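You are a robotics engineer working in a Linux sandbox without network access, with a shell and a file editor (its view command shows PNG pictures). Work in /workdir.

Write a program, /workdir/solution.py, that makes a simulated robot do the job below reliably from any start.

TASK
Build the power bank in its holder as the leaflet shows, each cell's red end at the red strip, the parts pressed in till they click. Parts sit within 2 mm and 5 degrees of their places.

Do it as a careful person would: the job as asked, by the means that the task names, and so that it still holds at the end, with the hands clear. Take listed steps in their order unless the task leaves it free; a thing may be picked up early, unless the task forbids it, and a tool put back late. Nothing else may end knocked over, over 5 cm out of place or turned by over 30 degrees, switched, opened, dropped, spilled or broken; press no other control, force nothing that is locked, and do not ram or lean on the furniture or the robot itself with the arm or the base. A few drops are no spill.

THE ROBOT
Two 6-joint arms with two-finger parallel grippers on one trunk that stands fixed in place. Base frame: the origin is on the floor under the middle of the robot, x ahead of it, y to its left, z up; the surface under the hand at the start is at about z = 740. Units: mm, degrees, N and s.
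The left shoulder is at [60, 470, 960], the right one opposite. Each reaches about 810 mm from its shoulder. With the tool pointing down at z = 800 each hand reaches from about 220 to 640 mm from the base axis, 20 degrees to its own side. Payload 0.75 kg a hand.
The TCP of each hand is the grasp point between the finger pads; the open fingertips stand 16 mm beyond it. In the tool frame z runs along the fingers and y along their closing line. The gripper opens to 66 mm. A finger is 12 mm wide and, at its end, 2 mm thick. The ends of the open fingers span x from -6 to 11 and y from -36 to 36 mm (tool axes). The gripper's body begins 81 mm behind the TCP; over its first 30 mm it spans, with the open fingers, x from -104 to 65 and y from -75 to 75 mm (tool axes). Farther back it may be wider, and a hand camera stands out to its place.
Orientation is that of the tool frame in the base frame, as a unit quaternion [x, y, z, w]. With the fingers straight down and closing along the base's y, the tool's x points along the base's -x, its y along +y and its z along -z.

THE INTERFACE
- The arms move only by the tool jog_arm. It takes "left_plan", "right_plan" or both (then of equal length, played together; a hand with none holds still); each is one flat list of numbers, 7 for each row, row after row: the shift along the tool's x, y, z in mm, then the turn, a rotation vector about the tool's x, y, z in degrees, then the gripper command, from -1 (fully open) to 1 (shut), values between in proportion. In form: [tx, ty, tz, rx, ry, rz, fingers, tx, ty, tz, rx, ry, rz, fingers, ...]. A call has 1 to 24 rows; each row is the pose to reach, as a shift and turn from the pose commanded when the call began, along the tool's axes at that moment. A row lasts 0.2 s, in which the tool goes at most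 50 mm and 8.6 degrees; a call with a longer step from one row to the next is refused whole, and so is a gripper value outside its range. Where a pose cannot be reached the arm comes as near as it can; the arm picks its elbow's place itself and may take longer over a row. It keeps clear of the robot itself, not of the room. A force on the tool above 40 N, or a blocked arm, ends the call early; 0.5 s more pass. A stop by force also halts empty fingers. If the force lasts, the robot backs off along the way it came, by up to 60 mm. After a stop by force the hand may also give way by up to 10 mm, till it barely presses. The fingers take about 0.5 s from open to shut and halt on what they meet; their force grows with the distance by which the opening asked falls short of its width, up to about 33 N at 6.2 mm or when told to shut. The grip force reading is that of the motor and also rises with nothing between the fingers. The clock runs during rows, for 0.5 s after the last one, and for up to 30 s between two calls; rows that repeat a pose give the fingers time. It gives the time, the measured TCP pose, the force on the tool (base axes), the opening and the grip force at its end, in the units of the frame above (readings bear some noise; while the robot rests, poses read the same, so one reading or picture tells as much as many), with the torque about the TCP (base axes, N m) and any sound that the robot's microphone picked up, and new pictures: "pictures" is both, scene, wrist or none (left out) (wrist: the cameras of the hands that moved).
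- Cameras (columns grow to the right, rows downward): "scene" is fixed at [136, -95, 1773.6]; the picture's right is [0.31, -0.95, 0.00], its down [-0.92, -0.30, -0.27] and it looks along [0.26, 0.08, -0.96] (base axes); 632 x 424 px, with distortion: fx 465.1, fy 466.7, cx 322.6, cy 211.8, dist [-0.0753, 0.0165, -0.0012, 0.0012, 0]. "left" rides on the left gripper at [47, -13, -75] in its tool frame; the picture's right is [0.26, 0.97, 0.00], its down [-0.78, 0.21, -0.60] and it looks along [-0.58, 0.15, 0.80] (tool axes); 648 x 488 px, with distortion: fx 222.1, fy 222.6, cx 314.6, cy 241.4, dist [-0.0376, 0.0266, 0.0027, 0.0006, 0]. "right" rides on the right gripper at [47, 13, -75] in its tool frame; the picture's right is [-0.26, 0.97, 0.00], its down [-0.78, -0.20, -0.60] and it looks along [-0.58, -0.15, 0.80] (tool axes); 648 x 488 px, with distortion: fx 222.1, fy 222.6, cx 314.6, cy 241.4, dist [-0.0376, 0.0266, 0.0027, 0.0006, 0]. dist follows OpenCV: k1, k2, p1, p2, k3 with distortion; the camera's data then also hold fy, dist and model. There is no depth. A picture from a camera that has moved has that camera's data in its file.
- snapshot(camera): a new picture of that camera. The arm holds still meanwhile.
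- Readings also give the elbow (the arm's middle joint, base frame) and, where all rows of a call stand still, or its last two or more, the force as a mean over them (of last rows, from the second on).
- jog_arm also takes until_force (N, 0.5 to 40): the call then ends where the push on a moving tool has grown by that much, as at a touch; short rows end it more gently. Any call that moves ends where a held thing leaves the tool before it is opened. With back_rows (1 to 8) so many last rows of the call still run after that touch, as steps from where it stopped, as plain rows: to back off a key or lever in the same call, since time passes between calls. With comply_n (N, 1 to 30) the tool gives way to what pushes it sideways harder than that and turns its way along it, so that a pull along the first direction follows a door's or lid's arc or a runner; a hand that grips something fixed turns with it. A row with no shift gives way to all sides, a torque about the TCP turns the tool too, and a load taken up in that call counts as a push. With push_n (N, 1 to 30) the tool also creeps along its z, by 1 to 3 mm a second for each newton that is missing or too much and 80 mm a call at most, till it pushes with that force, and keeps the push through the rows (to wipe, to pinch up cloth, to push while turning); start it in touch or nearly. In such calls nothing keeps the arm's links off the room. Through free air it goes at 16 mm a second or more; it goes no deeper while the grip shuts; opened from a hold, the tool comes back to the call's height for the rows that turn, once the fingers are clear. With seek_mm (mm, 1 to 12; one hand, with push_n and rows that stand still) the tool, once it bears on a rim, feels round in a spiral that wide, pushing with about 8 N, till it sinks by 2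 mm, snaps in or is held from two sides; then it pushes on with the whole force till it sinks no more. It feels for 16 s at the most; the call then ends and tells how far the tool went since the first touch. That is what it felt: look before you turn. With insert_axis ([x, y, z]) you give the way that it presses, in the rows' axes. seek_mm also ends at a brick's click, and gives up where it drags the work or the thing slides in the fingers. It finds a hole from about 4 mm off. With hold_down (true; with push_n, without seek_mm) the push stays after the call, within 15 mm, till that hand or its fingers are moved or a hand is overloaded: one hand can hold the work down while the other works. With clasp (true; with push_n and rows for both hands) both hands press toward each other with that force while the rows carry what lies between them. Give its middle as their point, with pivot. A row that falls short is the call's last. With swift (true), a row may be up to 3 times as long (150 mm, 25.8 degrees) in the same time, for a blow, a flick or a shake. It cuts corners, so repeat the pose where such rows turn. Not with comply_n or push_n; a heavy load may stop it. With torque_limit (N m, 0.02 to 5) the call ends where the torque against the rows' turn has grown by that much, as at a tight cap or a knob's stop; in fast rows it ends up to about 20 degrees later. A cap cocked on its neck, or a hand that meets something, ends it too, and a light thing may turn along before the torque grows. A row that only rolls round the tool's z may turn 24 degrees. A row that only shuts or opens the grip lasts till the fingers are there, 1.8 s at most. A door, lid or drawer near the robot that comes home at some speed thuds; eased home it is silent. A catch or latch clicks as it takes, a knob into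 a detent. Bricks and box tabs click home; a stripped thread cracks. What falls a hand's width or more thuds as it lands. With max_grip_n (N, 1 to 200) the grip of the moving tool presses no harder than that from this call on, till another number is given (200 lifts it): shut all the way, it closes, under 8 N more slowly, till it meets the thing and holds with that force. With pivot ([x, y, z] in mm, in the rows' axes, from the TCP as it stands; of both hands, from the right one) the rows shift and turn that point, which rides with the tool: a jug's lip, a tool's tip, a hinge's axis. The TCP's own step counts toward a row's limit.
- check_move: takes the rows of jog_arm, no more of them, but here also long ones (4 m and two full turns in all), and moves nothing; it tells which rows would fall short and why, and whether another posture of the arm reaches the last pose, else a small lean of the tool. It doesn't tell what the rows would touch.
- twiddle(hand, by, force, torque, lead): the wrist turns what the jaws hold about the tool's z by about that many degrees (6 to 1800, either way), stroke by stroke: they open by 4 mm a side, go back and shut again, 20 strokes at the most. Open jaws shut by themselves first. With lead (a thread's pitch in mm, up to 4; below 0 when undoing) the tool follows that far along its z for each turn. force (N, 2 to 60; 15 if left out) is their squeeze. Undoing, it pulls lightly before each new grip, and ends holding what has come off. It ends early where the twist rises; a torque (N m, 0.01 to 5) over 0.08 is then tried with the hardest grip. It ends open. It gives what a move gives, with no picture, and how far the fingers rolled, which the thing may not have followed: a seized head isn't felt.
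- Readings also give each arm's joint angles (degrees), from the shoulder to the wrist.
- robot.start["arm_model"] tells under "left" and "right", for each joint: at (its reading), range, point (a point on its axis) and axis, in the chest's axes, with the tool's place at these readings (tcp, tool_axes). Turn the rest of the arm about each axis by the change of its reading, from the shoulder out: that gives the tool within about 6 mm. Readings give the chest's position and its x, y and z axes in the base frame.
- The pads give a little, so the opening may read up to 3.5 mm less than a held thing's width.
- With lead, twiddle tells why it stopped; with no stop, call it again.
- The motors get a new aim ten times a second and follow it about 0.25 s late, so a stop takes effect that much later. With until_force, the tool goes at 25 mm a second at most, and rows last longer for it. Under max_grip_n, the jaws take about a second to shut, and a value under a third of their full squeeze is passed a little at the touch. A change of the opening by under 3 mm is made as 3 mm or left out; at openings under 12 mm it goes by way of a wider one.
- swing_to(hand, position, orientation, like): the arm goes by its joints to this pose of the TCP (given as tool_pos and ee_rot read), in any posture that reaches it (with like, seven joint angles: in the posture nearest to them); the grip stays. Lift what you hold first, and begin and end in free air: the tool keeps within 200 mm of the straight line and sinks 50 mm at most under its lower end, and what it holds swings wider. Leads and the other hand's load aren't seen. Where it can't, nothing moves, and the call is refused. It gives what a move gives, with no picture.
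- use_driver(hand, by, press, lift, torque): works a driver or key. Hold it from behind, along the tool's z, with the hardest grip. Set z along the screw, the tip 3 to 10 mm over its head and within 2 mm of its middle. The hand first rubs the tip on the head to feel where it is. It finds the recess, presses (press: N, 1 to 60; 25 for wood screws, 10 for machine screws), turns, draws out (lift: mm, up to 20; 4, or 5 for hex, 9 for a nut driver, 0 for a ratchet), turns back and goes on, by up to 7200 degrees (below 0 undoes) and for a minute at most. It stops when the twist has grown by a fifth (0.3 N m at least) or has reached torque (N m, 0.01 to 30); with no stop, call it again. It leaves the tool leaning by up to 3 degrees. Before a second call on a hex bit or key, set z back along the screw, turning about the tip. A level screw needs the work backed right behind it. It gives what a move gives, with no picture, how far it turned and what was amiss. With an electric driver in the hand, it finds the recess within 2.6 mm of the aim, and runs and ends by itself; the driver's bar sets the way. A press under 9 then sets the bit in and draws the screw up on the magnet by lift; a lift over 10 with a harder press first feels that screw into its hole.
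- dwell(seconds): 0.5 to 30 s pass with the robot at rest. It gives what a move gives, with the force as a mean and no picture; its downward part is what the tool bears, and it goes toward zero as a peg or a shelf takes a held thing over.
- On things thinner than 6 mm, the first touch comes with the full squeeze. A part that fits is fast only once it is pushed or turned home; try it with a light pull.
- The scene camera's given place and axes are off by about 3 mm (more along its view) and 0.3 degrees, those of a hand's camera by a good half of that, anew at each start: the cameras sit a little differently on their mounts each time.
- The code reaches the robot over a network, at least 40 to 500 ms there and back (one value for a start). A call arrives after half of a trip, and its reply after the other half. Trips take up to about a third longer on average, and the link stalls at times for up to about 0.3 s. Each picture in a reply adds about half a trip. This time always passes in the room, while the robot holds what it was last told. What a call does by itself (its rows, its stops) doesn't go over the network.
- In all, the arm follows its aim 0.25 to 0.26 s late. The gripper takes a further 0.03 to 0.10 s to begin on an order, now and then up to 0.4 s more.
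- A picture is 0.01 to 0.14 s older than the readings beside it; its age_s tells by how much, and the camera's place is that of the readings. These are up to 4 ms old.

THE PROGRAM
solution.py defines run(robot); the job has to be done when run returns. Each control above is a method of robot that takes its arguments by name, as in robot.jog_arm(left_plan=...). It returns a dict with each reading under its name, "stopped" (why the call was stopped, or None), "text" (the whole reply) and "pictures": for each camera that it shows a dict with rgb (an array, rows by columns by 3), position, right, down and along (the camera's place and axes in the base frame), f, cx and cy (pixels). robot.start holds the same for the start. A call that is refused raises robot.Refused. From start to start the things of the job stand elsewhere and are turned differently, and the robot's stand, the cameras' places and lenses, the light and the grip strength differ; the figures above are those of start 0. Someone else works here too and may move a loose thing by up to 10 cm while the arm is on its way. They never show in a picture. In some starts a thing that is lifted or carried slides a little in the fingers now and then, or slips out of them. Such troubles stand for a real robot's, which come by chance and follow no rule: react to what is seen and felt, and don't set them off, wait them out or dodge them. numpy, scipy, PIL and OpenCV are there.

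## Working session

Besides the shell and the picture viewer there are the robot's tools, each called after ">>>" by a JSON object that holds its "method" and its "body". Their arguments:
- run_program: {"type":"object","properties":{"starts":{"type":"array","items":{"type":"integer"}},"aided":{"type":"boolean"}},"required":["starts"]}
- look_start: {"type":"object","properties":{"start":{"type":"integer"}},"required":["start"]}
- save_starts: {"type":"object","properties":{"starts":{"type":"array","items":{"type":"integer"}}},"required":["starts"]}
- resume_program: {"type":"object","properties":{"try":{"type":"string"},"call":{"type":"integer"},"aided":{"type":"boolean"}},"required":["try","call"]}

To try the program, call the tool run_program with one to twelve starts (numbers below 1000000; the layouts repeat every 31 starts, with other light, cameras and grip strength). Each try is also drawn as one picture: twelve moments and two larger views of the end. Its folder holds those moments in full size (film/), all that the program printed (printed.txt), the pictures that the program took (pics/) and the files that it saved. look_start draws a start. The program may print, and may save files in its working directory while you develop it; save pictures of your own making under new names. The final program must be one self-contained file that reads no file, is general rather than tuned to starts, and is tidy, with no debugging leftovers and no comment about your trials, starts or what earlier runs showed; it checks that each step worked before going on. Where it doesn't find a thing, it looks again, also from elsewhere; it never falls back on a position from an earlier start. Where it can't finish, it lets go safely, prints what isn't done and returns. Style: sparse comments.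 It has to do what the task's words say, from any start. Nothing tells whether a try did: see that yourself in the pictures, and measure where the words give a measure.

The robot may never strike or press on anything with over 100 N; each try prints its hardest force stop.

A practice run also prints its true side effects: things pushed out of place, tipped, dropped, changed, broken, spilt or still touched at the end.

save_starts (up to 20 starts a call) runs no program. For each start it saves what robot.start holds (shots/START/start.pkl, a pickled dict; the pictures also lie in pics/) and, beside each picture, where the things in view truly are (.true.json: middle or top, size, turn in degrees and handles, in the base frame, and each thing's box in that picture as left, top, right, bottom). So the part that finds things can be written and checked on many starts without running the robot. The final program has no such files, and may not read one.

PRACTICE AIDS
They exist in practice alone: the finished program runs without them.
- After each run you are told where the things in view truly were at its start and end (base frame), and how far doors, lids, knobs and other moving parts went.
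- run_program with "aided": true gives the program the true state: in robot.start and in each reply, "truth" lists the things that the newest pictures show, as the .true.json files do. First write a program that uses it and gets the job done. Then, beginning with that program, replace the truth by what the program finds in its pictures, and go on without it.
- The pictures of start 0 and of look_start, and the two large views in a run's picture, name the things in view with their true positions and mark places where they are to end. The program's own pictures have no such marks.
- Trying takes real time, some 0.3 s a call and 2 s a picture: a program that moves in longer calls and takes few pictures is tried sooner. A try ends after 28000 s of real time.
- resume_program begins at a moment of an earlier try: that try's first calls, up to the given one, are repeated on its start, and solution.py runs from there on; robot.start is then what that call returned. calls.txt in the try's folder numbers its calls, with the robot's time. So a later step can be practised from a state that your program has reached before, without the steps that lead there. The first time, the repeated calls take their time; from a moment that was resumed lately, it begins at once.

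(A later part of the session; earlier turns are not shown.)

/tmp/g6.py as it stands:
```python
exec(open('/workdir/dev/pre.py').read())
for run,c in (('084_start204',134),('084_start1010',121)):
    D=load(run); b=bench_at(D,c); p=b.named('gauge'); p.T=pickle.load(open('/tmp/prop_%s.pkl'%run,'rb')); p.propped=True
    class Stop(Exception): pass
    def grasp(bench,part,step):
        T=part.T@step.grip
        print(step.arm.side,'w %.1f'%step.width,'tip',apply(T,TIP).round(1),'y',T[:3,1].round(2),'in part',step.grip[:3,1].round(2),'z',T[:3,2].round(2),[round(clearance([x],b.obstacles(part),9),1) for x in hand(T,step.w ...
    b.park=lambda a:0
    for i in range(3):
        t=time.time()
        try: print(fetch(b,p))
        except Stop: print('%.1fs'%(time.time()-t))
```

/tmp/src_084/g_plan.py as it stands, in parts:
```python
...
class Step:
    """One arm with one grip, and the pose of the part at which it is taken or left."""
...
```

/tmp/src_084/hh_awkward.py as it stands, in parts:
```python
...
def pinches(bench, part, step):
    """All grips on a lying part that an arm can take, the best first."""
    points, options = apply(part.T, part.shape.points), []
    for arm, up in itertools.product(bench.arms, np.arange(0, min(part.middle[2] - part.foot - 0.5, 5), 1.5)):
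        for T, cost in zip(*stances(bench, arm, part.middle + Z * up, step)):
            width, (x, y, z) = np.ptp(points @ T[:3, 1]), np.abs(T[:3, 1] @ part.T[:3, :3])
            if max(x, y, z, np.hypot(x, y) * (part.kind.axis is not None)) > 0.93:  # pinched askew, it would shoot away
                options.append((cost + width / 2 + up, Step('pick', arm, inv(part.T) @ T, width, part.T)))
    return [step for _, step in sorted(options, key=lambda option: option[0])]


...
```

```bash
cd /workdir && ./e <<'EOF'
K='src/hh_awkward.py'
sub(K,'''            if max(x, y, z, np.hypot(x, y) * (part.kind.axis is not None)) > 0.93:  # pinched askew, it would shoot away
                options.append((cost + width / 2 + up, Step(''','''            skew = 1 - max(x, y, z, np.hypot(x, y) * (part.kind.axis is not None))
            if skew < 0.07:  # pinched more askew, it would shoot away
                options.append((cost + width / 2 + up + 60 * skew, Step(''')
EOF
python /tmp/g6.py; ./mk r5 "sts=[('084_start204',125),('084_start1010',112),('084_start173',118)],steps=[2],loud=1,fails=4"
```

```text
right w 20.3 tip [573.6  -7.1 747.9] y [-0.84  0.54  0.  ] in part [ 0.06 -0.35 -0.94] z [ 0.3   0.46 -0.84] [np.float64(3.4), np.float64(4.6), 9] 1.9790957518086283
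0.2s
right w 20.3 tip [573.6  -7.1 747.9] y [-0.84  0.54  0.  ] in part [ 0.06 -0.35 -0.94] z [ 0.3   0.46 -0.84] [np.float64(3.4), np.float64(4.6), 9] 1.9790957518086283
0.2s
left w 26.5 tip [573.6  -7.1 752.4] y [ 0.47  0.88 -0.  ] in part [ 1.   -0.   -0.03] z [ 0.59 -0.31 -0.74] [np.float64(4.4), np.float64(3.1), 9] 0.31474442313261636
0.2s
right w 19.8 tip [573.9  -5.6 747.7] y [-0.92  0.35 -0.15] in part [0.13 0.05 0.99] z [ 0.32  0.49 -0.81] [np.float64(6.5), np.float64(4.1), np.float64(5.4)] 0.7977227895372225
0.1s
right w 19.5 tip [573.9  -5.6 747.7] y [ 0.89 -0.36  0.27] in part [-0.11  0.07 -0.99] z [ 0.4   0.37 -0.84] [np.float64(4.0), np.float64(6.7), np.float64(5.5)] 0.6138763455144056
0.1s
right w 19.8 tip [573.9  -5.6 747.7] y [-0.92  0.35 -0.15] in part [0.13 0.05 0.99] z [ 0.32  0.49 -0.81] [np.float64(6.5), np.float64(4.1), np.float64(5.4)] 0.7977227895372225
0.1s
```

>>> {"method": "resume_program", "body": {"try": "084_start1010", "call": 112, "aided": true}}

```text
start 1010: the program ran to its end; ended at 564 s after 80 calls; force stops 0; side effects: none; picture: runs/085_start1010/film.png
truly, at the start (base frame, mm): red contact strip middle [638.0, 94.0, 754.0], turned -90.0 degrees; white contact strip middle [592.0, 95.0, 754.0], turned -90.0 degrees; protection board middle [655.0, -312.0, 754.0], turned -81.0 degrees; round cell middle [320.0, 115.0, 749.0], turned 60.0 degrees; round cell middle [321.0, 66.0, 749.0], turned 133.0 degrees; round cell middle [326.0, -8.0, 749.0], turned -88.0 degrees; round cell middle [510.0, 209.0, 749.0], turned -94.0 degrees; round cell middle [454.0, 107.0, 755.0], turned 17.0 degrees; round cell middle [447.0, 38.0, 755.0], turned -178.0 degrees; charger board middle [641.0, -398.0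, 759.0], turned -85.0 degrees; charge gauge middle [572.0, -5.0, 748.0], turned -29.0 degrees; power button middle [395.0, -323.0, 744.0], turned 109.0 degrees; torch module middle [627.0, -89.0, 745.0], turned -177.0 degrees; upper shell middle [388.0, -146.0, 767.0], turned -71.0 degrees; lower shell middle [535.0, -135.0, 762.0], turned -90.0 degrees; thumb nut middle [450.0, 245.0, 758.0], turned -90.0 degrees
truly, at the end (base frame, mm): red contact strip middle [638.0, 94.0, 754.0], turned -90.0 degrees; white contact strip middle [592.0, 95.0, 754.0], turned -90.0 degrees; protection board middle [655.0, -312.0, 754.0], turned -81.0 degrees; round cell middle [320.0, 115.0, 749.0], turned 60.0 degrees; round cell middle [321.0, 66.0, 749.0], turned 133.0 degrees; round cell middle [326.0, -8.0, 749.0], turned -88.0 degrees; round cell middle [510.0, 209.0, 749.0], turned -94.0 degrees; round cell middle [454.0, 107.0, 755.0], turned 17.0 degrees; round cell middle [447.0, 38.0, 755.0], turned -178.0 degrees; charger board middle [535.0, -207.0, 762.0], turned -90.0 degrees; charge gauge middle [535.0, -199.0, 768.0], turned -90.0 degrees; torch module middle [561.0, -211.0, 767.0], turned 90.0 degrees; upper shell middle [388.0, -146.0, 767.0], turned -71.0 degrees; lower shell middle [535.0, -135.0, 762.0], turned -90.0 degrees; parts board middle [388.0, -146.0, 756.0], turned -69.0 degrees; parts board middle [589.0, -358.0, 747.0], turned -81.0 degrees
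119 EXAMINE gauge True [573.3  -6.8 747.8] z[ 0.82 -0.46 -0.35] h61 true [572  -5 748] t112 y-29 740-756
130 EXAMINE gauge True [573.6  -7.4 747.9] z[ 0.81 -0.47 -0.35] h60 true [572  -5 748] t112 y-29 740-756
143 SET DOWN
143 FETCH True
151 EXAMINE gauge True [ 419.2 -418.1  745.4] z[0.63 0.78 0.  ] h141 true [ 420 -417  745] t90 y-128 740-751
151 PLAN gauge pick:r/42@0 rest:r/48@0 pick:r/0@0 seat:r/0@0
158 PLAN gauge rest:r/48@-0 pick:r/0@0 seat:r/0@0
164 PLAN gauge pick:r/0@0 seat:r/0@0
171 PLAN gauge seat:r/0@1
183  touch [ 0.3 -0.1  0.1] ends [ 0.3 -0.1  0.1] [ 0.3 -0.1  0.1] true [ 535 -199  769] t0 y-90 761-778
188  load True 4 [ 0.   0.1 -1. ] [8.0, 4.3, 32.7] 
192 DONE gauge
steps ga192 | clicks 3 calls 192 cpu 13
```

```bash
cd /workdir && ./mk r1 "loud=0,fails=20"
```

```text
(no output)
```

>>> {"method": "run_program", "body": {"starts": [217,219,221,222,235,240,241,242,243,245,246,266], "aided": true}}

```text
start 217: the program ran to its end; ended at 1993 s after 736 calls; force stops 1, the hardest at 40 N; side effects: none; picture: runs/086_start217/film.png
truly, at the start (base frame, mm): red contact strip middle [578.0, 150.0, 754.0], turned -90.0 degrees; white contact strip middle [532.0, 150.0, 754.0], turned -90.0 degrees; protection board middle [436.0, -268.0, 754.0], turned -80.0 degrees; round cell middle [286.0, 220.0, 753.0], turned 79.0 degrees; round cell middle [376.0, 128.0, 757.0], turned 56.0 degrees; round cell middle [281.0, 99.0, 749.0], turned -178.0 degrees; round cell middle [433.0, 259.0, 749.0], turned -89.0 degrees; round cell middle [453.0, 150.0, 755.0], turned -90.0 degrees; round cell middle [398.0, 47.0, 749.0], turned -78.0 degrees; charger board middle [424.0, -354.0, 759.0], turned -84.0 degrees; charge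 gauge middle [594.0, -186.0, 745.0], turned 37.0 degrees; power button middle [577.0, -67.0, 744.0], turned 90.0 degrees; torch module middle [627.0, -104.0, 745.0], turned 94.0 degrees; upper shell middle [321.0, -87.0, 767.0], turned -102.0 degrees; thumb nut middle [400.0, 295.0, 758.0], turned -90.0 degrees; parts board middle [460.0, 150.0, 746.0], turned -90.0 degrees
truly, at the end (base frame, mm): upper shell middle [485.0, -85.0, 773.0], turned -90.0 degrees; thumb nut middle [400.0, 445.0, 758.0], turned -90.0 degrees; rubber cushion middle [448.0, 445.0, 755.0], turned -90.0 degrees; thumb nut middle [400.0, 395.0, 758.0], turned -90.0 degrees; stop peg middle [492.0, 445.0, 760.0], turned -90.0 degrees; rubber cushion middle [448.0, 395.0, 755.0], turned -90.0 degrees; stop peg middle [492.0, 395.0, 760.0], turned -90.0 degrees; thumb nut middle [400.0, 345.0, 758.0], turned -90.0 degrees; rubber cushion middle [448.0, 345.0, 755.0], turned -90.0 degrees; clamp base middle [475.0, 595.0, 770.0], turned -90.0 degrees; stop peg middle [492.0, 345.0, 760.0], turned -90.0 degrees; parts board middle [490.0, 370.0, 748.0], turned -90.0 degrees; parts board middle [371.0, -315.0, 747.0], turned -80.0 degrees; cross bar middle [535.0, 370.0, 759.0], turned 0.0 degrees; thumb nut middle [400.0, 295.0, 758.0], turned -90.0 degrees; rubber cushion middle [448.0, 295.0, 755.0], turned -90.0 degrees
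228 SETBACK in seat the button does not go in
712 SETBACK in lay_lid stopped in row 5 (left hand): the force on the tool passed its limit at 40 N (the readings are from after the 
The power bank is built.
steps ch68 to110 ga158 bu278 gu328 re389 wh430 ce472 ce524 ce573 ce628 ce664 ce697 li732 | clicks 11 calls 736 cpu 115

start 219: the program ran to its end; ended at 1390 s after 592 calls; force stops 0; side effects: none; picture: runs/086_start219/film.png
truly, at the start (base frame, mm): red contact strip middle [659.0, 247.0, 754.0], turned -90.0 degrees; white contact strip middle [613.0, 247.0, 754.0], turned -90.0 degrees; protection board middle [656.0, -185.0, 754.0], turned -93.0 degrees; round cell middle [400.0, 313.0, 755.0], turned 149.0 degrees; round cell middle [467.0, 223.0, 757.0], turned 153.0 degrees; round cell middle [331.0, 217.0, 749.0], turned -171.0 degrees; round cell middle [535.0, 302.0, 755.0], turned -90.0 degrees; round cell middle [534.0, 248.0, 755.0], turned -90.0 degrees; round cell middle [547.0, 165.0, 755.0], turned 79.0 degrees; charger board middle [625.0, -267.0, 759.0], turned -96.0 degrees; charge gauge middle [409.0, -277.0, 745.0], turned -107.0 degrees; power button middle [553.0, -198.0, 750.0], turned 138.0 degrees; torch module middle [544.0, -158.0, 751.0], turned -173.0 degrees; upper shell middle [359.0, 29.0, 767.0], turned -95.0 degrees; lower shell middle [535.0, 15.0, 762.0], turned -90.0 degrees; parts board middle [582.0, -217.0, 747.0], turned -93.0 degrees
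truly, at the end (base frame, mm): upper shell middle [535.0, 15.0, 773.0], turned -90.0 degrees; thumb nut middle [450.0, 445.0, 758.0], turned -90.0 degrees; thumb nut middle [450.0, 495.0, 758.0], turned -90.0 degrees; thumb nut middle [450.0, 395.0, 758.0], turned -90.0 degrees; thumb nut middle [450.0, 545.0, 758.0], turned -90.0 degrees; rubber cushion middle [498.0, 445.0, 755.0], turned -90.0 degrees; rubber cushion middle [498.0, 495.0, 755.0], turned -90.0 degrees; rubber cushion middle [498.0, 395.0, 755.0], turned -90.0 degrees; rubber cushion middle [498.0, 545.0, 755.0], turned -90.0 degrees; stop peg middle [542.0, 445.0, 760.0], turned -90.0 degrees; stop peg middle [542.0, 495.0, 760.0], turned -90.0 degrees; stop peg middle [542.0, 395.0, 760.0], turned -90.0 degrees; stop peg middle [542.0, 545.0, 760.0], turned -90.0 degrees; parts board middle [540.0, 470.0, 748.0], turned -90.0 degrees; cross bar middle [585.0, 470.0, 759.0], turned 0.0 degrees; cross bar middle [629.0, 470.0, 759.0], turned 0.0 degrees
346 SETBACK in pick stopped in row 8 (right hand): the held thing left the tool; the commanded pose is now the measured one
The power bank is built.
steps ch76 to116 ga163 bu202 gu244 re285 wh317 ce385 ce419 ce454 ce485 ce516 ce548 li588 | clicks 11 calls 592 cpu 100

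start 221: the program ran to its end; ended at 1456 s after 581 calls; force stops 0; side effects: none; picture: runs/086_start221/film.png
truly, at the start (base frame, mm): red contact strip middle [578.0, 300.0, 754.0], turned -90.0 degrees; white contact strip middle [532.0, 300.0, 754.0], turned -90.0 degrees; protection board middle [516.0, -135.0, 754.0], turned -88.0 degrees; round cell middle [331.0, 357.0, 757.0], turned -126.0 degrees; round cell middle [270.0, 395.0, 749.0], turned 2.0 degrees; round cell middle [296.0, 255.0, 753.0], turned -65.0 degrees; round cell middle [489.0, 370.0, 756.0], turned -39.0 degrees; round cell middle [453.0, 300.0, 755.0], turned -90.0 degrees; round cell middle [435.0, 203.0, 754.0], turned 168.0 degrees; charger board middle [493.0, -219.0, 759.0], turned -91.0 degrees; charge gauge middle [390.0, 98.0, 745.0], turned 4.0 degrees; power button middle [583.0, -81.0, 744.0], turned -124.0 degrees; torch module middle [370.0, -163.0, 751.0], turned 30.0 degrees; upper shell middle [312.0, 98.0, 767.0], turned -92.0 degrees; parts board middle [446.0, -173.0, 747.0], turned -88.0 degrees; lower shell middle [485.0, 65.0, 762.0], turned -90.0 degrees
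truly, at the end (base frame, mm): upper shell middle [485.0, 65.0, 773.0], turned -90.0 degrees; thumb nut middle [400.0, 445.0, 758.0], turned -90.0 degrees; thumb nut middle [400.0, 495.0, 758.0], turned -90.0 degrees; thumb nut middle [400.0, 545.0, 758.0], turned -90.0 degrees; rubber cushion middle [448.0, 445.0, 755.0], turned -90.0 degrees; rubber cushion middle [448.0, 495.0, 755.0], turned -90.0 degrees; stop peg middle [492.0, 445.0, 760.0], turned -90.0 degrees; stop peg middle [492.0, 495.0, 760.0], turned -90.0 degrees; rubber cushion middle [448.0, 545.0, 755.0], turned -90.0 degrees; stop peg middle [492.0, 545.0, 760.0], turned -90.0 degrees; thumb nut middle [400.0, 595.0, 758.0], turned -90.0 degrees; parts board middle [490.0, 520.0, 748.0], turned -90.0 degrees; rubber cushion middle [448.0, 595.0, 755.0], turned -90.0 degrees; cross bar middle [535.0, 520.0, 759.0], turned 0.0 degrees; stop peg middle [492.0, 595.0, 760.0], turned -90.0 degrees; cross bar middle [579.0, 520.0, 759.0], turned 0.0 degrees
The power bank is built.
steps ch74 to108 ga167 bu230 gu270 re309 wh348 ce378 ce410 ce440 ce468 ce503 ce533 li577 | clicks 11 calls 581 cpu 101

start 222: the program did not end by itself; ended at 137 s after 35 calls; force stops 0; side effects: none; picture: runs/086_start222/film.png
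truly, at the start (base frame, mm): red contact strip middle [573.0, 317.0, 754.0], turned -89.0 degrees; white contact strip middle [527.0, 316.0, 754.0], turned -89.0 degrees; protection board middle [504.0, -122.0, 754.0], turned -86.0 degrees; round cell middle [315.0, 386.0, 755.0], turned 179.0 degrees; round cell middle [350.0, 314.0, 755.0], turned 91.0 degrees; round cell middle [409.0, 204.0, 752.0], turned -9.0 degrees; round cell middle [447.0, 369.0, 755.0], turned -89.0 degrees; round cell middle [448.0, 315.0, 755.0], turned -89.0 degrees; round cell middle [449.0, 261.0, 755.0], turned 91.0 degrees; charger board middle [483.0, -207.0, 759.0], turned -89.0 degrees; charge gauge middle [357.0, -254.0, 751.0], turned -84.0 degrees; power button middle [379.0, 144.0, 744.0], turned -172.0 degrees; torch module middle [570.0, -54.0, 745.0], turned 115.0 degrees; upper shell middle [299.0, 108.0, 767.0], turned -95.0 degrees; lower shell middle [485.0, 65.0, 762.0], turned -90.0 degrees; parts board middle [434.0, -163.0, 747.0], turned -86.0 degrees
truly, at the end (base frame, mm): red contact strip middle [573.0, 317.0, 754.0], turned -89.0 degrees; white contact strip middle [527.0, 316.0, 754.0], turned -89.0 degrees; protection board middle [504.0, -122.0, 754.0], turned -86.0 degrees; round cell middle [315.0, 386.0, 755.0], turned 179.0 degrees; round cell middle [350.0, 314.0, 755.0], turned 91.0 degrees; round cell middle [409.0, 204.0, 752.0], turned -9.0 degrees; round cell middle [447.0, 369.0, 755.0], turned -89.0 degrees; round cell middle [448.0, 315.0, 755.0], turned -89.0 degrees; round cell middle [449.0, 261.0, 755.0], turned 91.0 degrees; charger board middle [483.0, -207.0, 759.0], turned -89.0 degrees; charge gauge middle [357.0, -254.0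, 751.0], turned -84.0 degrees; power button middle [379.0, 144.0, 744.0], turned -172.0 degrees; torch module middle [570.0, -54.0, 745.0], turned 115.0 degrees; upper shell middle [299.0, 108.0, 767.0], turned -95.0 degrees; lower shell middle [485.0, 65.0, 762.0], turned -90.0 degrees; thumb nut middle [400.0, 495.0, 758.0], turned -90.0 degrees

start 235: the program did not end by itself; ended at 133 s after 35 calls; force stops 0; side effects: none; picture: runs/086_start235/film.png
truly, at the start (base frame, mm): red contact strip middle [638.0, 94.0, 754.0], turned -90.0 degrees; white contact strip middle [592.0, 95.0, 754.0], turned -90.0 degrees; protection board middle [655.0, -312.0, 754.0], turned -81.0 degrees; round cell middle [320.0, 115.0, 749.0], turned 60.0 degrees; round cell middle [321.0, 66.0, 749.0], turned 133.0 degrees; round cell middle [326.0, -8.0, 749.0], turned -88.0 degrees; round cell middle [510.0, 209.0, 749.0], turned -94.0 degrees; round cell middle [454.0, 107.0, 755.0], turned 17.0 degrees; round cell middle [447.0, 38.0, 755.0], turned -178.0 degrees; charger board middle [641.0, -398.0, 759.0], turned -85.0 degrees; charge gauge middle [572.0, -5.0, 748.0], turned -29.0 degrees; power button middle [395.0, -323.0, 744.0], turned 109.0 degrees; torch module middle [627.0, -89.0, 745.0], turned -177.0 degrees; upper shell middle [388.0, -146.0, 767.0], turned -71.0 degrees; lower shell middle [535.0, -135.0, 762.0], turned -90.0 degrees; thumb nut middle [450.0, 245.0, 758.0], turned -90.0 degrees
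truly, at the end (base frame, mm): red contact strip middle [638.0, 94.0, 754.0], turned -90.0 degrees; white contact strip middle [592.0, 95.0, 754.0], turned -90.0 degrees; protection board middle [655.0, -312.0, 754.0], turned -81.0 degrees; round cell middle [320.0, 115.0, 749.0], turned 60.0 degrees; round cell middle [321.0, 66.0, 749.0], turned 133.0 degrees; round cell middle [326.0, -8.0, 749.0], turned -88.0 degrees; round cell middle [510.0, 209.0, 749.0], turned -94.0 degrees; round cell middle [454.0, 107.0, 755.0], turned 17.0 degrees; round cell middle [447.0, 38.0, 755.0], turned -178.0 degrees; charger board middle [641.0, -398.0, 759.0], turned -85.0 degrees; charge gauge middle [572.0, -5.0, 748.0], turned -29.0 degrees; power button middle [395.0, -323.0, 744.0], turned 109.0 degrees; torch module middle [627.0, -89.0, 745.0], turned -177.0 degrees; upper shell middle [388.0, -146.0, 767.0], turned -71.0 degrees; lower shell middle [535.0, -135.0, 762.0], turned -90.0 degrees; thumb nut middle [450.0, 395.0, 758.0], turned -90.0 degrees

start 240: the program ran to its end; ended at 1796 s after 696 calls; force stops 0; side effects: none; picture: runs/086_start240/film.png
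truly, at the start (base frame, mm): red contact strip middle [599.0, 194.0, 754.0], turned -92.0 degrees; white contact strip middle [553.0, 195.0, 754.0], turned -92.0 degrees; protection board middle [564.0, -208.0, 754.0], turned -73.0 degrees; round cell middle [295.0, 318.0, 749.0], turned 144.0 degrees; round cell middle [376.0, 200.0, 755.0], turned 88.0 degrees; round cell middle [345.0, 139.0, 755.0], turned -170.0 degrees; round cell middle [490.0, 293.0, 753.0], turned 114.0 degrees; round cell middle [474.0, 198.0, 755.0], turned -92.0 degrees; round cell middle [515.0, 142.0, 755.0], turned -160.0 degrees; charger board middle [563.0, -295.0, 759.0], turned -77.0 degrees; charge gauge middle [326.0, -271.0, 745.0], turned -42.0 degrees; power button middle [490.0, -268.0, 750.0], turned 140.0 degrees; torch module middle [304.0, -215.0, 745.0], turned -137.0 degrees; upper shell middle [358.0, -15.0, 767.0], turned -112.0 degrees; lower shell middle [485.0, -35.0, 762.0], turned -90.0 degrees; parts board middle [481.0, 197.0, 746.0], turned -92.0 degrees
truly, at the end (base frame, mm): upper shell middle [485.0, -35.0, 773.0], turned -90.0 degrees; thumb nut middle [400.0, 495.0, 758.0], turned -90.0 degrees; thumb nut middle [400.0, 445.0, 758.0], turned -90.0 degrees; thumb nut middle [400.0, 395.0, 758.0], turned -90.0 degrees; rubber cushion middle [448.0, 495.0, 755.0], turned -90.0 degrees; rubber cushion middle [448.0, 445.0, 755.0], turned -90.0 degrees; stop peg middle [492.0, 495.0, 760.0], turned -90.0 degrees; stop peg middle [492.0, 445.0, 760.0], turned -90.0 degrees; rubber cushion middle [448.0, 395.0, 755.0], turned -90.0 degrees; stop peg middle [492.0, 395.0, 760.0], turned -90.0 degrees; thumb nut middle [400.0, 345.0, 758.0], turned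 -90.0 degrees; parts board middle [490.0, 420.0, 748.0], turned -90.0 degrees; rubber cushion middle [448.0, 345.0, 755.0], turned -90.0 degrees; cross bar middle [535.0, 420.0, 759.0], turned 0.0 degrees; stop peg middle [492.0, 345.0, 760.0], turned -90.0 degrees; cross bar middle [579.0, 420.0, 759.0], turned 0.0 degrees
86 SETBACK in pick a pose is out of reach
96 SETBACK in pick a pose is out of reach
202 SETBACK in pick stopped in row 3 (right hand): the held thing left the tool; the commanded pose is now the measured one
The power bank is built.
steps ch78 to145 ga189 bu256 gu297 re353 wh391 ce437 ce496 ce544 ce578 ce608 ce635 li692 | clicks 11 calls 696 cpu 122

start 241: the program ran to its end; ended at 1872 s after 873 calls; force stops 4, the hardest at 40 N; side effects: none; picture: runs/086_start241/film.png
truly, at the start (base frame, mm): red contact strip middle [628.0, 300.0, 754.0], turned -90.0 degrees; white contact strip middle [582.0, 300.0, 754.0], turned -90.0 degrees; protection board middle [606.0, -150.0, 754.0], turned -105.0 degrees; round cell middle [320.0, 461.0, 749.0], turned -46.0 degrees; round cell middle [333.0, 264.0, 749.0], turned -167.0 degrees; round cell middle [417.0, 156.0, 749.0], turned 68.0 degrees; round cell middle [503.0, 354.0, 755.0], turned -90.0 degrees; round cell middle [503.0, 300.0, 755.0], turned -90.0 degrees; round cell middle [503.0, 246.0, 755.0], turned 90.0 degrees; charger board middle [558.0, -223.0, 759.0], turned -109.0 degrees; charge gauge middle [408.0, -209.0, 751.0], turned 165.0 degrees; power button middle [343.0, -99.0, 744.0], turned -41.0 degrees; torch module middle [499.0, -232.0, 751.0], turned 165.0 degrees; upper shell middle [402.0, 65.0, 767.0], turned -90.0 degrees; parts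 board middle [510.0, 300.0, 746.0], turned -90.0 degrees; thumb nut middle [450.0, 445.0, 758.0], turned -90.0 degrees
truly, at the end (base frame, mm): red contact strip middle [628.0, 300.0, 754.0], turned -90.0 degrees; white contact strip middle [582.0, 300.0, 754.0], turned -90.0 degrees; protection board middle [606.0, -150.0, 754.0], turned -105.0 degrees; round cell middle [320.0, 461.0, 749.0], turned -46.0 degrees; round cell middle [333.0, 264.0, 749.0], turned -167.0 degrees; round cell middle [417.0, 156.0, 749.0], turned 68.0 degrees; round cell middle [503.0, 354.0, 755.0], turned -90.0 degrees; round cell middle [503.0, 300.0, 755.0], turned -90.0 degrees; round cell middle [503.0, 246.0, 755.0], turned 90.0 degrees; charger board middle [536.0, -94.0, 759.0], turned -89.0 degrees; charge gauge middle [358.0, -177.0, 748.0], turned -61.0 degrees; power button middle [343.0, -99.0, 744.0], turned -41.0 degrees; torch module middle [562.0, -98.0, 763.0], turned 91.0 degrees; upper shell middle [402.0, 65.0, 767.0], turned -90.0 degrees; thumb nut middle [450.0, 495.0, 758.0], turned -90.0 degrees; thumb nut middle [450.0, 445.0, 758.0], turned -90.0 degrees
102  pressed home charger False
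102 SETBACK in seat the charger does not click
119 SETBACK in check_grip the charger is not in the fingers as it should be
152 SETBACK in check_grip the charger is not in the fingers as it should be
283 SET DOWN
283 FETCH True
321 SETBACK in seat the shell is not seen
325 SETBACK in seat the shell is not seen
416 SETBACK in seat the gauge does not go in
423 SET DOWN
507 SETBACK in seat the gauge does not go in
514 SET DOWN
614 SETBACK in seat the gauge does not go in
621 SET DOWN
716 SETBACK in seat the gauge does not go in
723 SET DOWN
735 SETBACK in seat the shell is not seen
739 SETBACK in seat the shell is not seen
755 SETBACK in seat the shell is not seen
765 SETBACK in pick the gauge is not where it was
775 SETBACK in pick the gauge is not where it was
799 SETBACK in pick the gauge is not where it was
815 SETBACK in pick the gauge is not where it was
843 SETBACK in seat the shell is not seen
847 SETBACK in seat the shell is not seen
Stopped, since the gauge would not go in.
872 SET DOWN
Not put in: gauge, button, guard, red strip, white strip, cell, cell, cell, cell, cell, cell, lid.
steps ch204 to251 | clicks 2 calls 873 cpu 121

start 242: the program did not end by itself; ended at 139 s after 36 calls; force stops 0; side effects: none; picture: runs/086_start242/film.png
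truly, at the start (base frame, mm): red contact strip middle [628.0, 350.0, 754.0], turned -90.0 degrees; white contact strip middle [582.0, 350.0, 754.0], turned -90.0 degrees; protection board middle [585.0, -98.0, 754.0], turned -92.0 degrees; round cell middle [326.0, 438.0, 749.0], turned -23.0 degrees; round cell middle [364.0, 358.0, 755.0], turned -120.0 degrees; round cell middle [330.0, 268.0, 752.0], turned 108.0 degrees; round cell middle [513.0, 446.0, 753.0], turned -124.0 degrees; round cell middle [503.0, 350.0, 755.0], turned -90.0 degrees; round cell middle [373.0, 187.0, 749.0], turned -135.0 degrees; charger board middle [555.0, -180.0, 759.0], turned -96.0 degrees; charge gauge middle [629.0, 98.0, 745.0], turned 36.0 degrees; power button middle [552.0, -71.0, 750.0], turned 177.0 degrees; torch module middle [437.0, -8.0, 745.0], turned 179.0 degrees; upper shell middle [357.0, 80.0, 767.0], turned -80.0 degrees; lower shell middle [535.0, 115.0, 762.0], turned -90.0 degrees; thumb nut middle [450.0, 495.0, 758.0], turned -90.0 degrees
truly, at the end (base frame, mm): red contact strip middle [628.0, 350.0, 754.0], turned -90.0 degrees; white contact strip middle [582.0, 350.0, 754.0], turned -90.0 degrees; protection board middle [585.0, -98.0, 754.0], turned -92.0 degrees; round cell middle [326.0, 438.0, 749.0], turned -23.0 degrees; round cell middle [364.0, 358.0, 755.0], turned -120.0 degrees; round cell middle [330.0, 268.0, 752.0], turned 108.0 degrees; round cell middle [513.0, 446.0, 753.0], turned -124.0 degrees; round cell middle [503.0, 350.0, 755.0], turned -90.0 degrees; round cell middle [373.0, 187.0, 749.0], turned -135.0 degrees; charger board middle [555.0, -180.0, 759.0], turned -96.0 degrees; charge gauge middle [629.0, 98.0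, 745.0], turned 36.0 degrees; power button middle [552.0, -71.0, 750.0], turned 177.0 degrees; torch module middle [437.0, -8.0, 745.0], turned 179.0 degrees; upper shell middle [357.0, 80.0, 767.0], turned -80.0 degrees; lower shell middle [535.0, 115.0, 762.0], turned -90.0 degrees; thumb nut middle [450.0, 495.0, 758.0], turned -90.0 degrees

start 243: the program ran to its end; ended at 1748 s after 685 calls; force stops 0; side effects: none; picture: runs/086_start243/film.png
truly, at the start (base frame, mm): red contact strip middle [597.0, 251.0, 754.0], turned -90.0 degrees; white contact strip middle [551.0, 251.0, 754.0], turned -90.0 degrees; protection board middle [556.0, -163.0, 754.0], turned -86.0 degrees; round cell middle [313.0, 306.0, 753.0], turned 88.0 degrees; round cell middle [316.0, 247.0, 753.0], turned 81.0 degrees; round cell middle [433.0, 136.0, 749.0], turned 142.0 degrees; round cell middle [472.0, 306.0, 755.0], turned -90.0 degrees; round cell middle [472.0, 252.0, 755.0], turned -90.0 degrees; round cell middle [482.0, 196.0, 757.0], turned 106.0 degrees; charger board middle [534.0, -248.0, 759.0], turned -90.0 degrees; charge gauge middle [347.0, -217.0, 745.0], turned -97.0 degrees; power button middle [584.0, 100.0, 744.0], turned -166.0 degrees; torch module middle [297.0, -301.0, 745.0], turned 131.0 degrees; upper shell middle [351.0, 6.0, 767.0], turned -75.0 degrees; parts board middle [486.0, -203.0, 747.0], turned -86.0 degrees; lower shell middle [485.0, 15.0, 762.0], turned -90.0 degrees
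truly, at the end (base frame, mm): upper shell middle [485.0, 15.0, 773.0], turned -90.0 degrees; thumb nut middle [400.0, 445.0, 758.0], turned -90.0 degrees; thumb nut middle [400.0, 495.0, 758.0], turned -90.0 degrees; thumb nut middle [400.0, 395.0, 758.0], turned -90.0 degrees; thumb nut middle [400.0, 545.0, 758.0], turned -90.0 degrees; rubber cushion middle [448.0, 445.0, 755.0], turned -90.0 degrees; rubber cushion middle [448.0, 495.0, 755.0], turned -90.0 degrees; stop peg middle [492.0, 445.0, 760.0], turned -90.0 degrees; stop peg middle [492.0, 495.0, 760.0], turned -90.0 degrees; rubber cushion middle [448.0, 395.0, 755.0], turned -90.0 degrees; rubber cushion middle [448.0, 545.0, 755.0], turned -90.0 degrees; stop peg middle [492.0, 395.0, 760.0], turned -90.0 degrees; stop peg middle [492.0, 545.0, 760.0], turned -90.0 degrees; parts board middle [490.0, 470.0, 748.0], turned -90.0 degrees; cross bar middle [535.0, 470.0, 759.0], turned 0.0 degrees; cross bar middle [579.0, 470.0, 759.0], turned 0.0 degrees
248 SETBACK in seat the button does not go in
The power bank is built.
steps ch77 to128 ga179 bu292 gu335 re378 wh423 ce474 ce512 ce542 ce577 ce604 ce638 li681 | clicks 11 calls 685 cpu 113

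start 245: the program ran to its end; ended at 1617 s after 688 calls; force stops 0; side effects: none; picture: runs/086_start245/film.png
truly, at the start (base frame, mm): red contact strip middle [602.0, 194.0, 754.0], turned -86.0 degrees; white contact strip middle [556.0, 191.0, 754.0], turned -86.0 degrees; protection board middle [521.0, -251.0, 754.0], turned -90.0 degrees; round cell middle [280.0, 271.0, 749.0], turned -177.0 degrees; round cell middle [363.0, 177.0, 755.0], turned 94.0 degrees; round cell middle [281.0, 162.0, 749.0], turned 163.0 degrees; round cell middle [431.0, 245.0, 755.0], turned -168.0 degrees; round cell middle [545.0, 158.0, 755.0], turned 2.0 degrees; round cell middle [374.0, 9.0, 749.0], turned 176.0 degrees; charger board middle [494.0, -334.0, 759.0], turned -94.0 degrees; charge gauge middle [408.0, -103.0, 745.0], turned 54.0 degrees; power button middle [326.0, -177.0, 744.0], turned -148.0 degrees; torch module middle [582.0, -160.0, 745.0], turned -75.0 degrees; upper shell middle [300.0, -46.0, 767.0], turned -86.0 degrees; thumb nut middle [400.0, 345.0, 758.0], turned -90.0 degrees; parts board middle [485.0, 186.0, 746.0], turned -86.0 degrees
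truly, at the end (base frame, mm): upper shell middle [485.0, -35.0, 773.0], turned -90.0 degrees; thumb nut middle [400.0, 495.0, 758.0], turned -90.0 degrees; thumb nut middle [400.0, 445.0, 758.0], turned -90.0 degrees; thumb nut middle [400.0, 395.0, 758.0], turned -90.0 degrees; rubber cushion middle [448.0, 495.0, 755.0], turned -90.0 degrees; rubber cushion middle [448.0, 445.0, 755.0], turned -90.0 degrees; stop peg middle [492.0, 495.0, 760.0], turned -90.0 degrees; stop peg middle [492.0, 445.0, 760.0], turned -90.0 degrees; rubber cushion middle [448.0, 395.0, 755.0], turned -90.0 degrees; stop peg middle [492.0, 395.0, 760.0], turned -90.0 degrees; thumb nut middle [400.0, 345.0, 758.0], turned -90.0 degrees; parts board middle [490.0, 420.0, 748.0], turned -90.0 degrees; rubber cushion middle [448.0, 345.0, 755.0], turned -90.0 degrees; cross bar middle [535.0, 420.0, 759.0], turned 0.0 degrees; stop peg middle [492.0, 345.0, 760.0], turned -90.0 degrees; cross bar middle [579.0, 420.0, 759.0], turned 0.0 degrees
252 SETBACK in seat the button does not go in
The power bank is built.
steps ch74 to116 ga183 bu308 gu349 re390 wh429 ce464 ce516 ce547 ce582 ce614 ce648 li684 | clicks 11 calls 688 cpu 112

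start 246: the program ran to its end; ended at 1551 s after 672 calls; force stops 0; side effects: none; picture: runs/086_start246/film.png
truly, at the start (base frame, mm): red contact strip middle [640.0, 187.0, 754.0], turned -92.0 degrees; white contact strip middle [595.0, 189.0, 754.0], turned -92.0 degrees; protection board middle [524.0, -250.0, 754.0], turned -95.0 degrees; round cell middle [420.0, 250.0, 755.0], turned -92.0 degrees; round cell middle [326.0, 236.0, 749.0], turned -76.0 degrees; round cell middle [325.0, 169.0, 749.0], turned -162.0 degrees; round cell middle [574.0, 279.0, 754.0], turned -168.0 degrees; round cell middle [515.0, 192.0, 755.0], turned -92.0 degrees; round cell middle [510.0, 92.0, 752.0], turned 122.0 degrees; charger board middle [490.0, -330.0, 759.0], turned -99.0 degrees; charge gauge middle [696.0, -348.0, 745.0], turned -139.0 degrees; power button middle [410.0, -250.0, 750.0], turned -35.0 degrees; torch module middle [319.0, 55.0, 745.0], turned -165.0 degrees; upper shell middle [395.0, -49.0, 767.0], turned -98.0 degrees; lower shell middle [535.0, -35.0, 762.0], turned -90.0 degrees; parts board middle [449.0, -279.0, 747.0], turned -95.0 degrees
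truly, at the end (base frame, mm): upper shell middle [535.0, -35.0, 773.0], turned -90.0 degrees; thumb nut middle [450.0, 495.0, 758.0], turned -90.0 degrees; thumb nut middle [450.0, 445.0, 758.0], turned -90.0 degrees; thumb nut middle [450.0, 395.0, 758.0], turned -90.0 degrees; rubber cushion middle [498.0, 495.0, 755.0], turned -90.0 degrees; rubber cushion middle [498.0, 445.0, 755.0], turned -90.0 degrees; thumb nut middle [450.0, 345.0, 758.0], turned -90.0 degrees; rubber cushion middle [498.0, 395.0, 755.0], turned -90.0 degrees; stop peg middle [542.0, 495.0, 760.0], turned -90.0 degrees; stop peg middle [542.0, 445.0, 760.0], turned -90.0 degrees; stop peg middle [542.0, 395.0, 760.0], turned -90.0 degrees; rubber cushion middle [498.0, 345.0, 755.0], turned -90.0 degrees; parts board middle [540.0, 420.0, 748.0], turned -90.0 degrees; stop peg middle [542.0, 345.0, 760.0], turned -90.0 degrees; cross bar middle [585.0, 420.0, 759.0], turned 0.0 degrees; parts board middle [450.0, -279.0, 747.0], turned -95.0 degrees
The power bank is built.
steps ch71 to118 ga185 bu227 gu263 re307 wh353 ce405 ce461 ce520 ce555 ce589 ce624 li668 | clicks 11 calls 672 cpu 119

start 266: the program ran to its end; ended at 1762 s after 770 calls; force stops 0; side effects: none; picture: runs/086_start266/film.png
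truly, at the start (base frame, mm): red contact strip middle [638.0, 94.0, 754.0], turned -90.0 degrees; white contact strip middle [592.0, 95.0, 754.0], turned -90.0 degrees; protection board middle [655.0, -312.0, 754.0], turned -81.0 degrees; round cell middle [320.0, 115.0, 749.0], turned 60.0 degrees; round cell middle [321.0, 66.0, 749.0], turned 133.0 degrees; round cell middle [326.0, -8.0, 749.0], turned -88.0 degrees; round cell middle [510.0, 209.0, 749.0], turned -94.0 degrees; round cell middle [454.0, 107.0, 755.0], turned 17.0 degrees; round cell middle [447.0, 38.0, 755.0], turned -178.0 degrees; charger board middle [641.0, -398.0, 759.0], turned -85.0 degrees; charge gauge middle [572.0, -5.0, 748.0], turned -29.0 degrees; power button middle [395.0, -323.0, 744.0], turned 109.0 degrees; torch module middle [627.0, -89.0, 745.0], turned -177.0 degrees; upper shell middle [388.0, -146.0, 767.0], turned -71.0 degrees; lower shell middle [535.0, -135.0, 762.0], turned -90.0 degrees; thumb nut middle [450.0, 245.0, 758.0], turned -90.0 degrees
truly, at the end (base frame, mm): upper shell middle [534.0, -135.0, 773.0], turned -90.0 degrees; thumb nut middle [450.0, 395.0, 758.0], turned -90.0 degrees; thumb nut middle [450.0, 345.0, 758.0], turned -90.0 degrees; rubber cushion middle [498.0, 395.0, 755.0], turned -90.0 degrees; stop peg middle [542.0, 395.0, 760.0], turned -90.0 degrees; rubber cushion middle [498.0, 345.0, 755.0], turned -90.0 degrees; clamp base middle [525.0, 545.0, 770.0], turned -90.0 degrees; thumb nut middle [450.0, 295.0, 758.0], turned -90.0 degrees; stop peg middle [542.0, 345.0, 760.0], turned -90.0 degrees; rubber cushion middle [498.0, 295.0, 755.0], turned -90.0 degrees; stop peg middle [542.0, 295.0, 760.0], turned -90.0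 degrees; parts board middle [540.0, 320.0, 748.0], turned -90.0 degrees; thumb nut middle [450.0, 245.0, 758.0], turned -90.0 degrees; parts board middle [588.0, -358.0, 747.0], turned -81.0 degrees; cross bar middle [585.0, 320.0, 759.0], turned 0.0 degrees; rubber cushion middle [498.0, 245.0, 755.0], turned -90.0 degrees
152 SET DOWN
152 FETCH True
267 SETBACK in seat the button does not go in
The power bank is built.
steps ch75 to120 ga201 bu310 gu358 re409 wh458 ce506 ce539 ce590 ce639 ce675 ce723 li766 | clicks 11 calls 770 cpu 125
```

```bash
cd /workdir; for s in 222 235 242; do echo == $s; ls -la runs/086_start$s | cut -c24-; cat runs/086_start$s/printed.txt; tail -3 runs/086_start$s/trace.txt | cut -c1-200; tail -3 runs/086_start$s/calls.txt | cut -c1-200; done; sed -n 8,14p runs/086_start217/trace.txt | cut -c1-160; free -m; cat /sys/fs/cgroup/memory.max /sys/fs/cgroup/memory.events /sys/fs/cgroup/memory.peak 2>/dev/null; dmesg 2>/dev/null | tail -5
```

```text
== 222

ent    4096 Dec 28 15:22 .
ent    4096 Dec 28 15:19 ..
ent     628 Jan  1  1970 calls.txt
ent    4096 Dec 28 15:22 film
ent 1533555 Jan  1  1970 film.png
ent    4096 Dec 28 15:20 pics
ent       0 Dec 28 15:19 printed.txt
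ent  135065 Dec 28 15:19 solution.py
ent     297 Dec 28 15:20 trace.txt
33  look [ 0.06  0.   -1.  ] 227
34  look [-0.1   0.02 -0.99] 233
35  look [ 0.04  0.03 -1.  ] 230
33 129.5 s jog_arm
34 133.1 s jog_arm
35 137.1 s jog_arm
== 235

ent    4096 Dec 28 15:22 .
ent    4096 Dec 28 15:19 ..
ent     628 Jan  1  1970 calls.txt
ent    4096 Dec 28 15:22 film
ent 1588562 Jan  1  1970 film.png
ent    4096 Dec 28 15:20 pics
ent       0 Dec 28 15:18 printed.txt
ent  135065 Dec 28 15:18 solution.py
ent     297 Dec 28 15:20 trace.txt
33  look [ 0.05 -0.02 -1.  ] 228
34  look [-0.07  0.08 -0.99] 232
35  look [ 0.06  0.01 -1.  ] 226
33 125.1 s jog_arm
34 128.5 s jog_arm
35 132.7 s jog_arm
== 242

ent    4096 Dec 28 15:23 .
ent    4096 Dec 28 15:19 ..
ent     647 Jan  1  1970 calls.txt
ent    4096 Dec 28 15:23 film
ent 1509014 Jan  1  1970 film.png
ent    4096 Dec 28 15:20 pics
ent       0 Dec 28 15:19 printed.txt
ent  135065 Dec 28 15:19 solution.py
ent     297 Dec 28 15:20 trace.txt
34  look [ 0.21  0.02 -0.98] 228
35  look [ 0.05 -0.02 -1.  ] 231
36  look [ 0.02  0.09 -1.  ] 229
34 131.7 s jog_arm
35 135.2 s jog_arm
36 139.0 s jog_arm
33  look [ 0.03 -0.04 -1.  ] 229
34  look [ 0.03 -0.03 -1.  ] 232
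35  look [ 0.06 -0.01 -1.  ] 228
35 STOCK short 1.07 [ 372 -310  748] | long  1.05 [453 156 746] | lid 1.17 [318 -84 766] | cell 1.27 [371 133 757] | cell 1.14 [446 157 755] | cell 1.05 [392  5
36  look [ 0.05 -0.05 -1.  ] 120
36 EXAMINE charger True [ 424.7 -348.2  757.8] z[-0.   -0.02  1.  ] h7 true [ 424 -354  759] t0 y-84 755-763
36 PLAN charger pick:r/7@11 seat:r/8@11
               total        used        free      shared  buff/cache   available
Mem:            3984         326        3713          13         137        3658
Swap:              0           0           0
```

```bash
cd /workdir && awk '$1>=36 && $1<=255' runs/086_start241/trace.txt | grep -v " look " | cut -c1-190 | head -70
```

```text
36 EXAMINE charger True [ 555.7 -226.7  758.3] z[-0.   -0.02  1.  ] h-20 true [ 558 -223  759] t0 y-109 755-763
36 PLAN charger pick:r/41@11 seat:r/40@11
39  refit [0.8 0.1 0.1] [ 1. -1. -0.] sc 0.62 sh 0.66 [ 556.5 -226.6  758.4] z[-0.02 -0.04  1.  ] h-20 true [ 558 -223  759] t0 y-109 755-763
40  refit [-0.4 -0.4 -0.2] [-0.  0.  0.] sc 0.65 sh 0.65 [ 556.1 -227.1  758.2] z[-0.01 -0.04  1.  ] h-20 true [ 558 -223  759] t0 y-109 755-763
45  hold d [-0.2 -0.1  0. ] [ 0.8 -1.2 -0.8] sh 0.59 op 11.8 true [ 558 -225  793] t0 y-108 789-797
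45  picked
45 PLAN charger seat:r/41@11
46  hold d [-0.1 -0.   0.2] [ 0.1  0.9 -0.1] sh 0.61 op 11.8 true [535  -6 790] t1 y-90 786-795
46  bearing True [-0.3  0.8 -0.5] sh 0.95 rel [-0.4  0.6 26.7] [ 1.  -0.5  0.2] sh 0.61 true [535  -6 790] t1 y-90 786-795
47  bearing True [0.1 0.2 0.3] sh 0.96 rel [ 0.4 -0.8  9.2] [-0.1 -0.4 -0.3] sh 0.61 true [536  -7 773] t2 y-90 768-777
51  bearing True [-0.4 -0.   0.2] sh 0.96 rel [ 1.5 -0.3  5.5] [-0.4 -0.3 -0.2] sh 0.59 true [537  -7 769] t3 y-90 764-774
57  load False 1 [ 0.3  0.4 -0.2] [4.7, 2.1, 8.3] 
58  bearing True [-0.2 -0.5  0.2] sh 0.96 rel [0.1 0.3 0.2] [2.5 0.4 0.9] sh 0.59 true [536  -6 764] t1 y-89 759-768
58  touch [0.1 0.3 0.2] ends [ 0.1 -0.3  0.5] [ 0.1  0.8 -0. ] true [536  -6 764] t1 y-89 759-768
65  bearing True [1.3 0.5 0.3] sh 0.85 
76  load False 5 [-0.   0.7 -0.3] [-6.0, -9.1, 30.0] 
78  bearing True [0.3 0.4 0.4] sh 0.85 
87  load False 3 [-2.1  1.9  1.1] [15.0, 15.6, 20.4] stopped in row 3 (right hand): the force on the tool passed its limit at 40 N (the readings are from after the stop); the commanded pose 
89  bearing True [ 0.3  0.  -1. ] sh 0.88 
100  load False 5 [ -0.1  -5.9 -10.2] [10.7, 8.1, 24.1] 
102  pressed home charger False
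102 SETBACK in seat the charger does not click
106 EXAMINE charger True [533.8 -10.  762.5] z[-0.   -0.02  1.  ] h-1 true [534  -7 763] t0 y-90 760-767
106 PLAN charger pick:l/31@11L16 rest:l/32@11 pick:r/40@11 seat:r/40@11
110  refit [0.  1.5 0.1] [ 1. -0.  0.] sc 0.69 sh 0.62 [533.9  -8.5 762.6] z[-0.01 -0.03  1.  ] h-1 true [534  -7 763] t0 y-90 760-767
111  refit [0.2 0.  0. ] [-0. -0. -0.] sc 0.73 sh 0.61 [534.1  -8.5 762.6] z[-0.02 -0.03  1.  ] h-1 true [534  -7 763] t0 y-90 760-767
119 SETBACK in check_grip the charger is not in the fingers as it should be
126 STOCK short 0.84 [ 526 -168  748] | long  0.99 [511 296 746] | lid 0.92 [402  63 764] | cell 1.00 [505 244 753] | cell 0.95 [504 298 753] | cell 1.03 [504 352 753] | cell 1.08 [321 461 7
127 EXAMINE charger True [533.6  -9.4 763.3] z[-0.01 -0.03  1.  ] h-4 true [534  -6 764] t0 y-94 760-768
127 PLAN charger pick:r/26@11L5 rest:r/24@11 pick:r/40@11 seat:r/40@11
129  refit [-0.1  1.1  0.5] [-1.  0.  0.] sc 0.59 sh 0.60 [533.5  -8.3 763.8] z[-0.   -0.01  1.  ] h-4 true [534  -6 764] t0 y-94 760-768
130  refit [-0.1 -0.2 -0.4] [-0. -0.  0.] sc 0.65 sh 0.67 [533.5  -8.6 763.4] z[-0.   -0.01  1.  ] h-4 true [534  -6 764] t0 y-94 760-768
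140  hold d [-0.1  0.3 -1.1] [-2.8 -1.1  1.6] sh 0.53 op 11.9 true [530 -10 794] t1 y-93 790-798
140  picked
140 PLAN charger rest:r/23@11 pick:r/40@11 seat:r/40@11
141  bearing True [-0.1 -0.9 -0.9] sh 0.87 rel [-135.2   37.9   20.3] [-0.4  0.1 20.6] sh 0.49 true [400  32 785] t2 y-69 780-790
145 PLAN charger pick:r/40@11 seat:r/40@11
147  refit [-0.5 -0.4  0.7] [ 2.  1. -0.] sc 0.77 sh 0.74 [401.8  32.2 775.2] z[ 0.01 -0.02  1.  ] h19 true [401  35 777] t0 y-70 773-781
148  refit [ 0.  -0.3 -0.3] [0. 0. 0.] sc 0.83 sh 0.69 [401.8  31.9 774.9] z[ 0.01 -0.03  1.  ] h19 true [401  35 777] t0 y-70 773-781
152 SETBACK in check_grip the charger is not in the fingers as it should be
159 STOCK short 0.84 [ 526 -168  748] | long  0.99 [511 296 746] | lid 1.03 [403  62 764] | cell 1.00 [505 244 753] | cell 0.95 [504 298 753] | cell 1.03 [504 352 753] | cell 1.08 [321 461 7
160 EXAMINE charger True [401.7  32.8 776.4] z[ 0.   -0.04  1.  ] h20 true [402  35 777] t0 y-70 773-781
160 PLAN charger pick:r/42@11 seat:r/40@11
161  refit [ 0.5  0.5 -0.3] [-1.  1.  0.] sc 0.81 sh 0.74 [402.2  33.3 776.1] z[ 0.02 -0.03  1.  ] h20 true [402  35 777] t0 y-70 773-781
162  refit [-0.2 -0.1 -0.5] [ 0.  0. -0.] sc 0.84 sh 0.71 [402.   33.2 775.6] z[ 0.02 -0.03  1.  ] h20 true [402  35 777] t0 y-70 773-781
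172  hold d [-0.8  0.1  0.6] [-0.3 -1.2 -0.4] sh 0.68 op 11.8 true [399  33 806] t1 y-70 801-810
172  picked
172 PLAN charger seat:r/41@11
173  hold d [-0.1 -0.   0. ] [-0.2  1.2 -0.4] sh 0.58 op 11.8 true [532  -8 783] t1 y-90 778-787
173  bearing True [-0.   1.4 -0.4] sh 0.94 rel [-2.5 -1.6 19.1] [ 1.  -0.3  0.1] sh 0.58 true [532  -8 783] t1 y-90 778-787
174  bearing True [0.2 0.1 0.4] sh 0.93 rel [-1.2 -1.   7.9] [ 0.1  0.6 -0.1] sh 0.58 true [534  -8 771] t2 y-90 767-776
178  bearing True [ 0.1 -0.1 -0. ] sh 0.95 rel [1.1 1.  2.9] [ 0.  -0.3 -0.1] sh 0.55 true [536  -6 766] t2 y-90 762-771
184  load False 1 [ 0.5  0.2 -0. ] [0.4, 0.7, 6.9] 
185  bearing True [-1.3 -0.8  0.1] sh 0.96 rel [0.4 0.3 0.5] [ 0.3 -0.5 -0. ] sh 0.54 true [536  -6 764] t2 y-90 759-768
185  touch [0.4 0.3 0.5] ends [0.4 0.4 0.3] [0.4 0.3 0.8] true [536  -6 764] t2 y-90 759-768
192  bearing True [ 0.8 -0.1  1.4] sh 0.87 
202  load False 4 [-3.   0.8 -0.9] [2.3, 1.7, 24.6] stopped in row 3 (right hand): the force on the tool passed its limit at 40 N (the readings are from after the stop); the commanded pose i
204  pressed home charger True
204 DONE charger
212 EXAMINE torch True [ 496.3 -234.9  751. ] z[0.28 0.96 0.  ] h118 true [ 499 -232  751] t90 y165 746-756
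212 PLAN torch pick:r/12@-1 rest:r/12@-1 pick:r/42@-1 seat:r/48@-1
214  refit [ 0.5  1.1 -1.2] [-0. -0.  0.] sc 1.04 sh 0.84 [ 496.8 -233.8  749.8] z[0.27 0.96 0.  ] h8 true [ 499 -232  751] t90 y165 746-756
215  refit [-0.3 -0.4 -0.4] [-0.  0. -0.] sc 1.10 sh 0.92 [ 496.4 -234.2  749.4] z[ 0.27  0.96 -0.  ] h-114 true [ 499 -232  751] t90 y165 746-756
222  hold d [-0.2 -0.  -0.1] [-0.  0. -0.] sh 0.65 op 10.8 true [ 499 -232  783] t90 y165 777-788
222  picked
222 PLAN torch rest:r/12@-1 pick:r/42@-1 seat:r/48@-1
224  bearing True [ 1.2 -0.   0.1] sh 0.97 rel [-154.7   45.    31.3] [ 15.  -89.5  16.3] sh 0.68 true [399  32 794] t91 y-70 788-799
228 PLAN torch pick:r/42@-1 seat:r/48@-1
229  refit [ 0.6  0.5 -0.6] [-0.  0.  1.] sc 1.07 sh 0.80 [397.6  31.  775. ] z[-0.93 -0.36 -0.  ] h102 true [397  33 778] t90 y-69 773-783
230  refit [-0.2 -0.3  0.1] [-0.  0.  0.] sc 1.10 sh 0.81 [397.5  30.7 775.1] z[-0.93 -0.36  0.  ] h-135 true [397  33 778] t90 y-69 773-783
```

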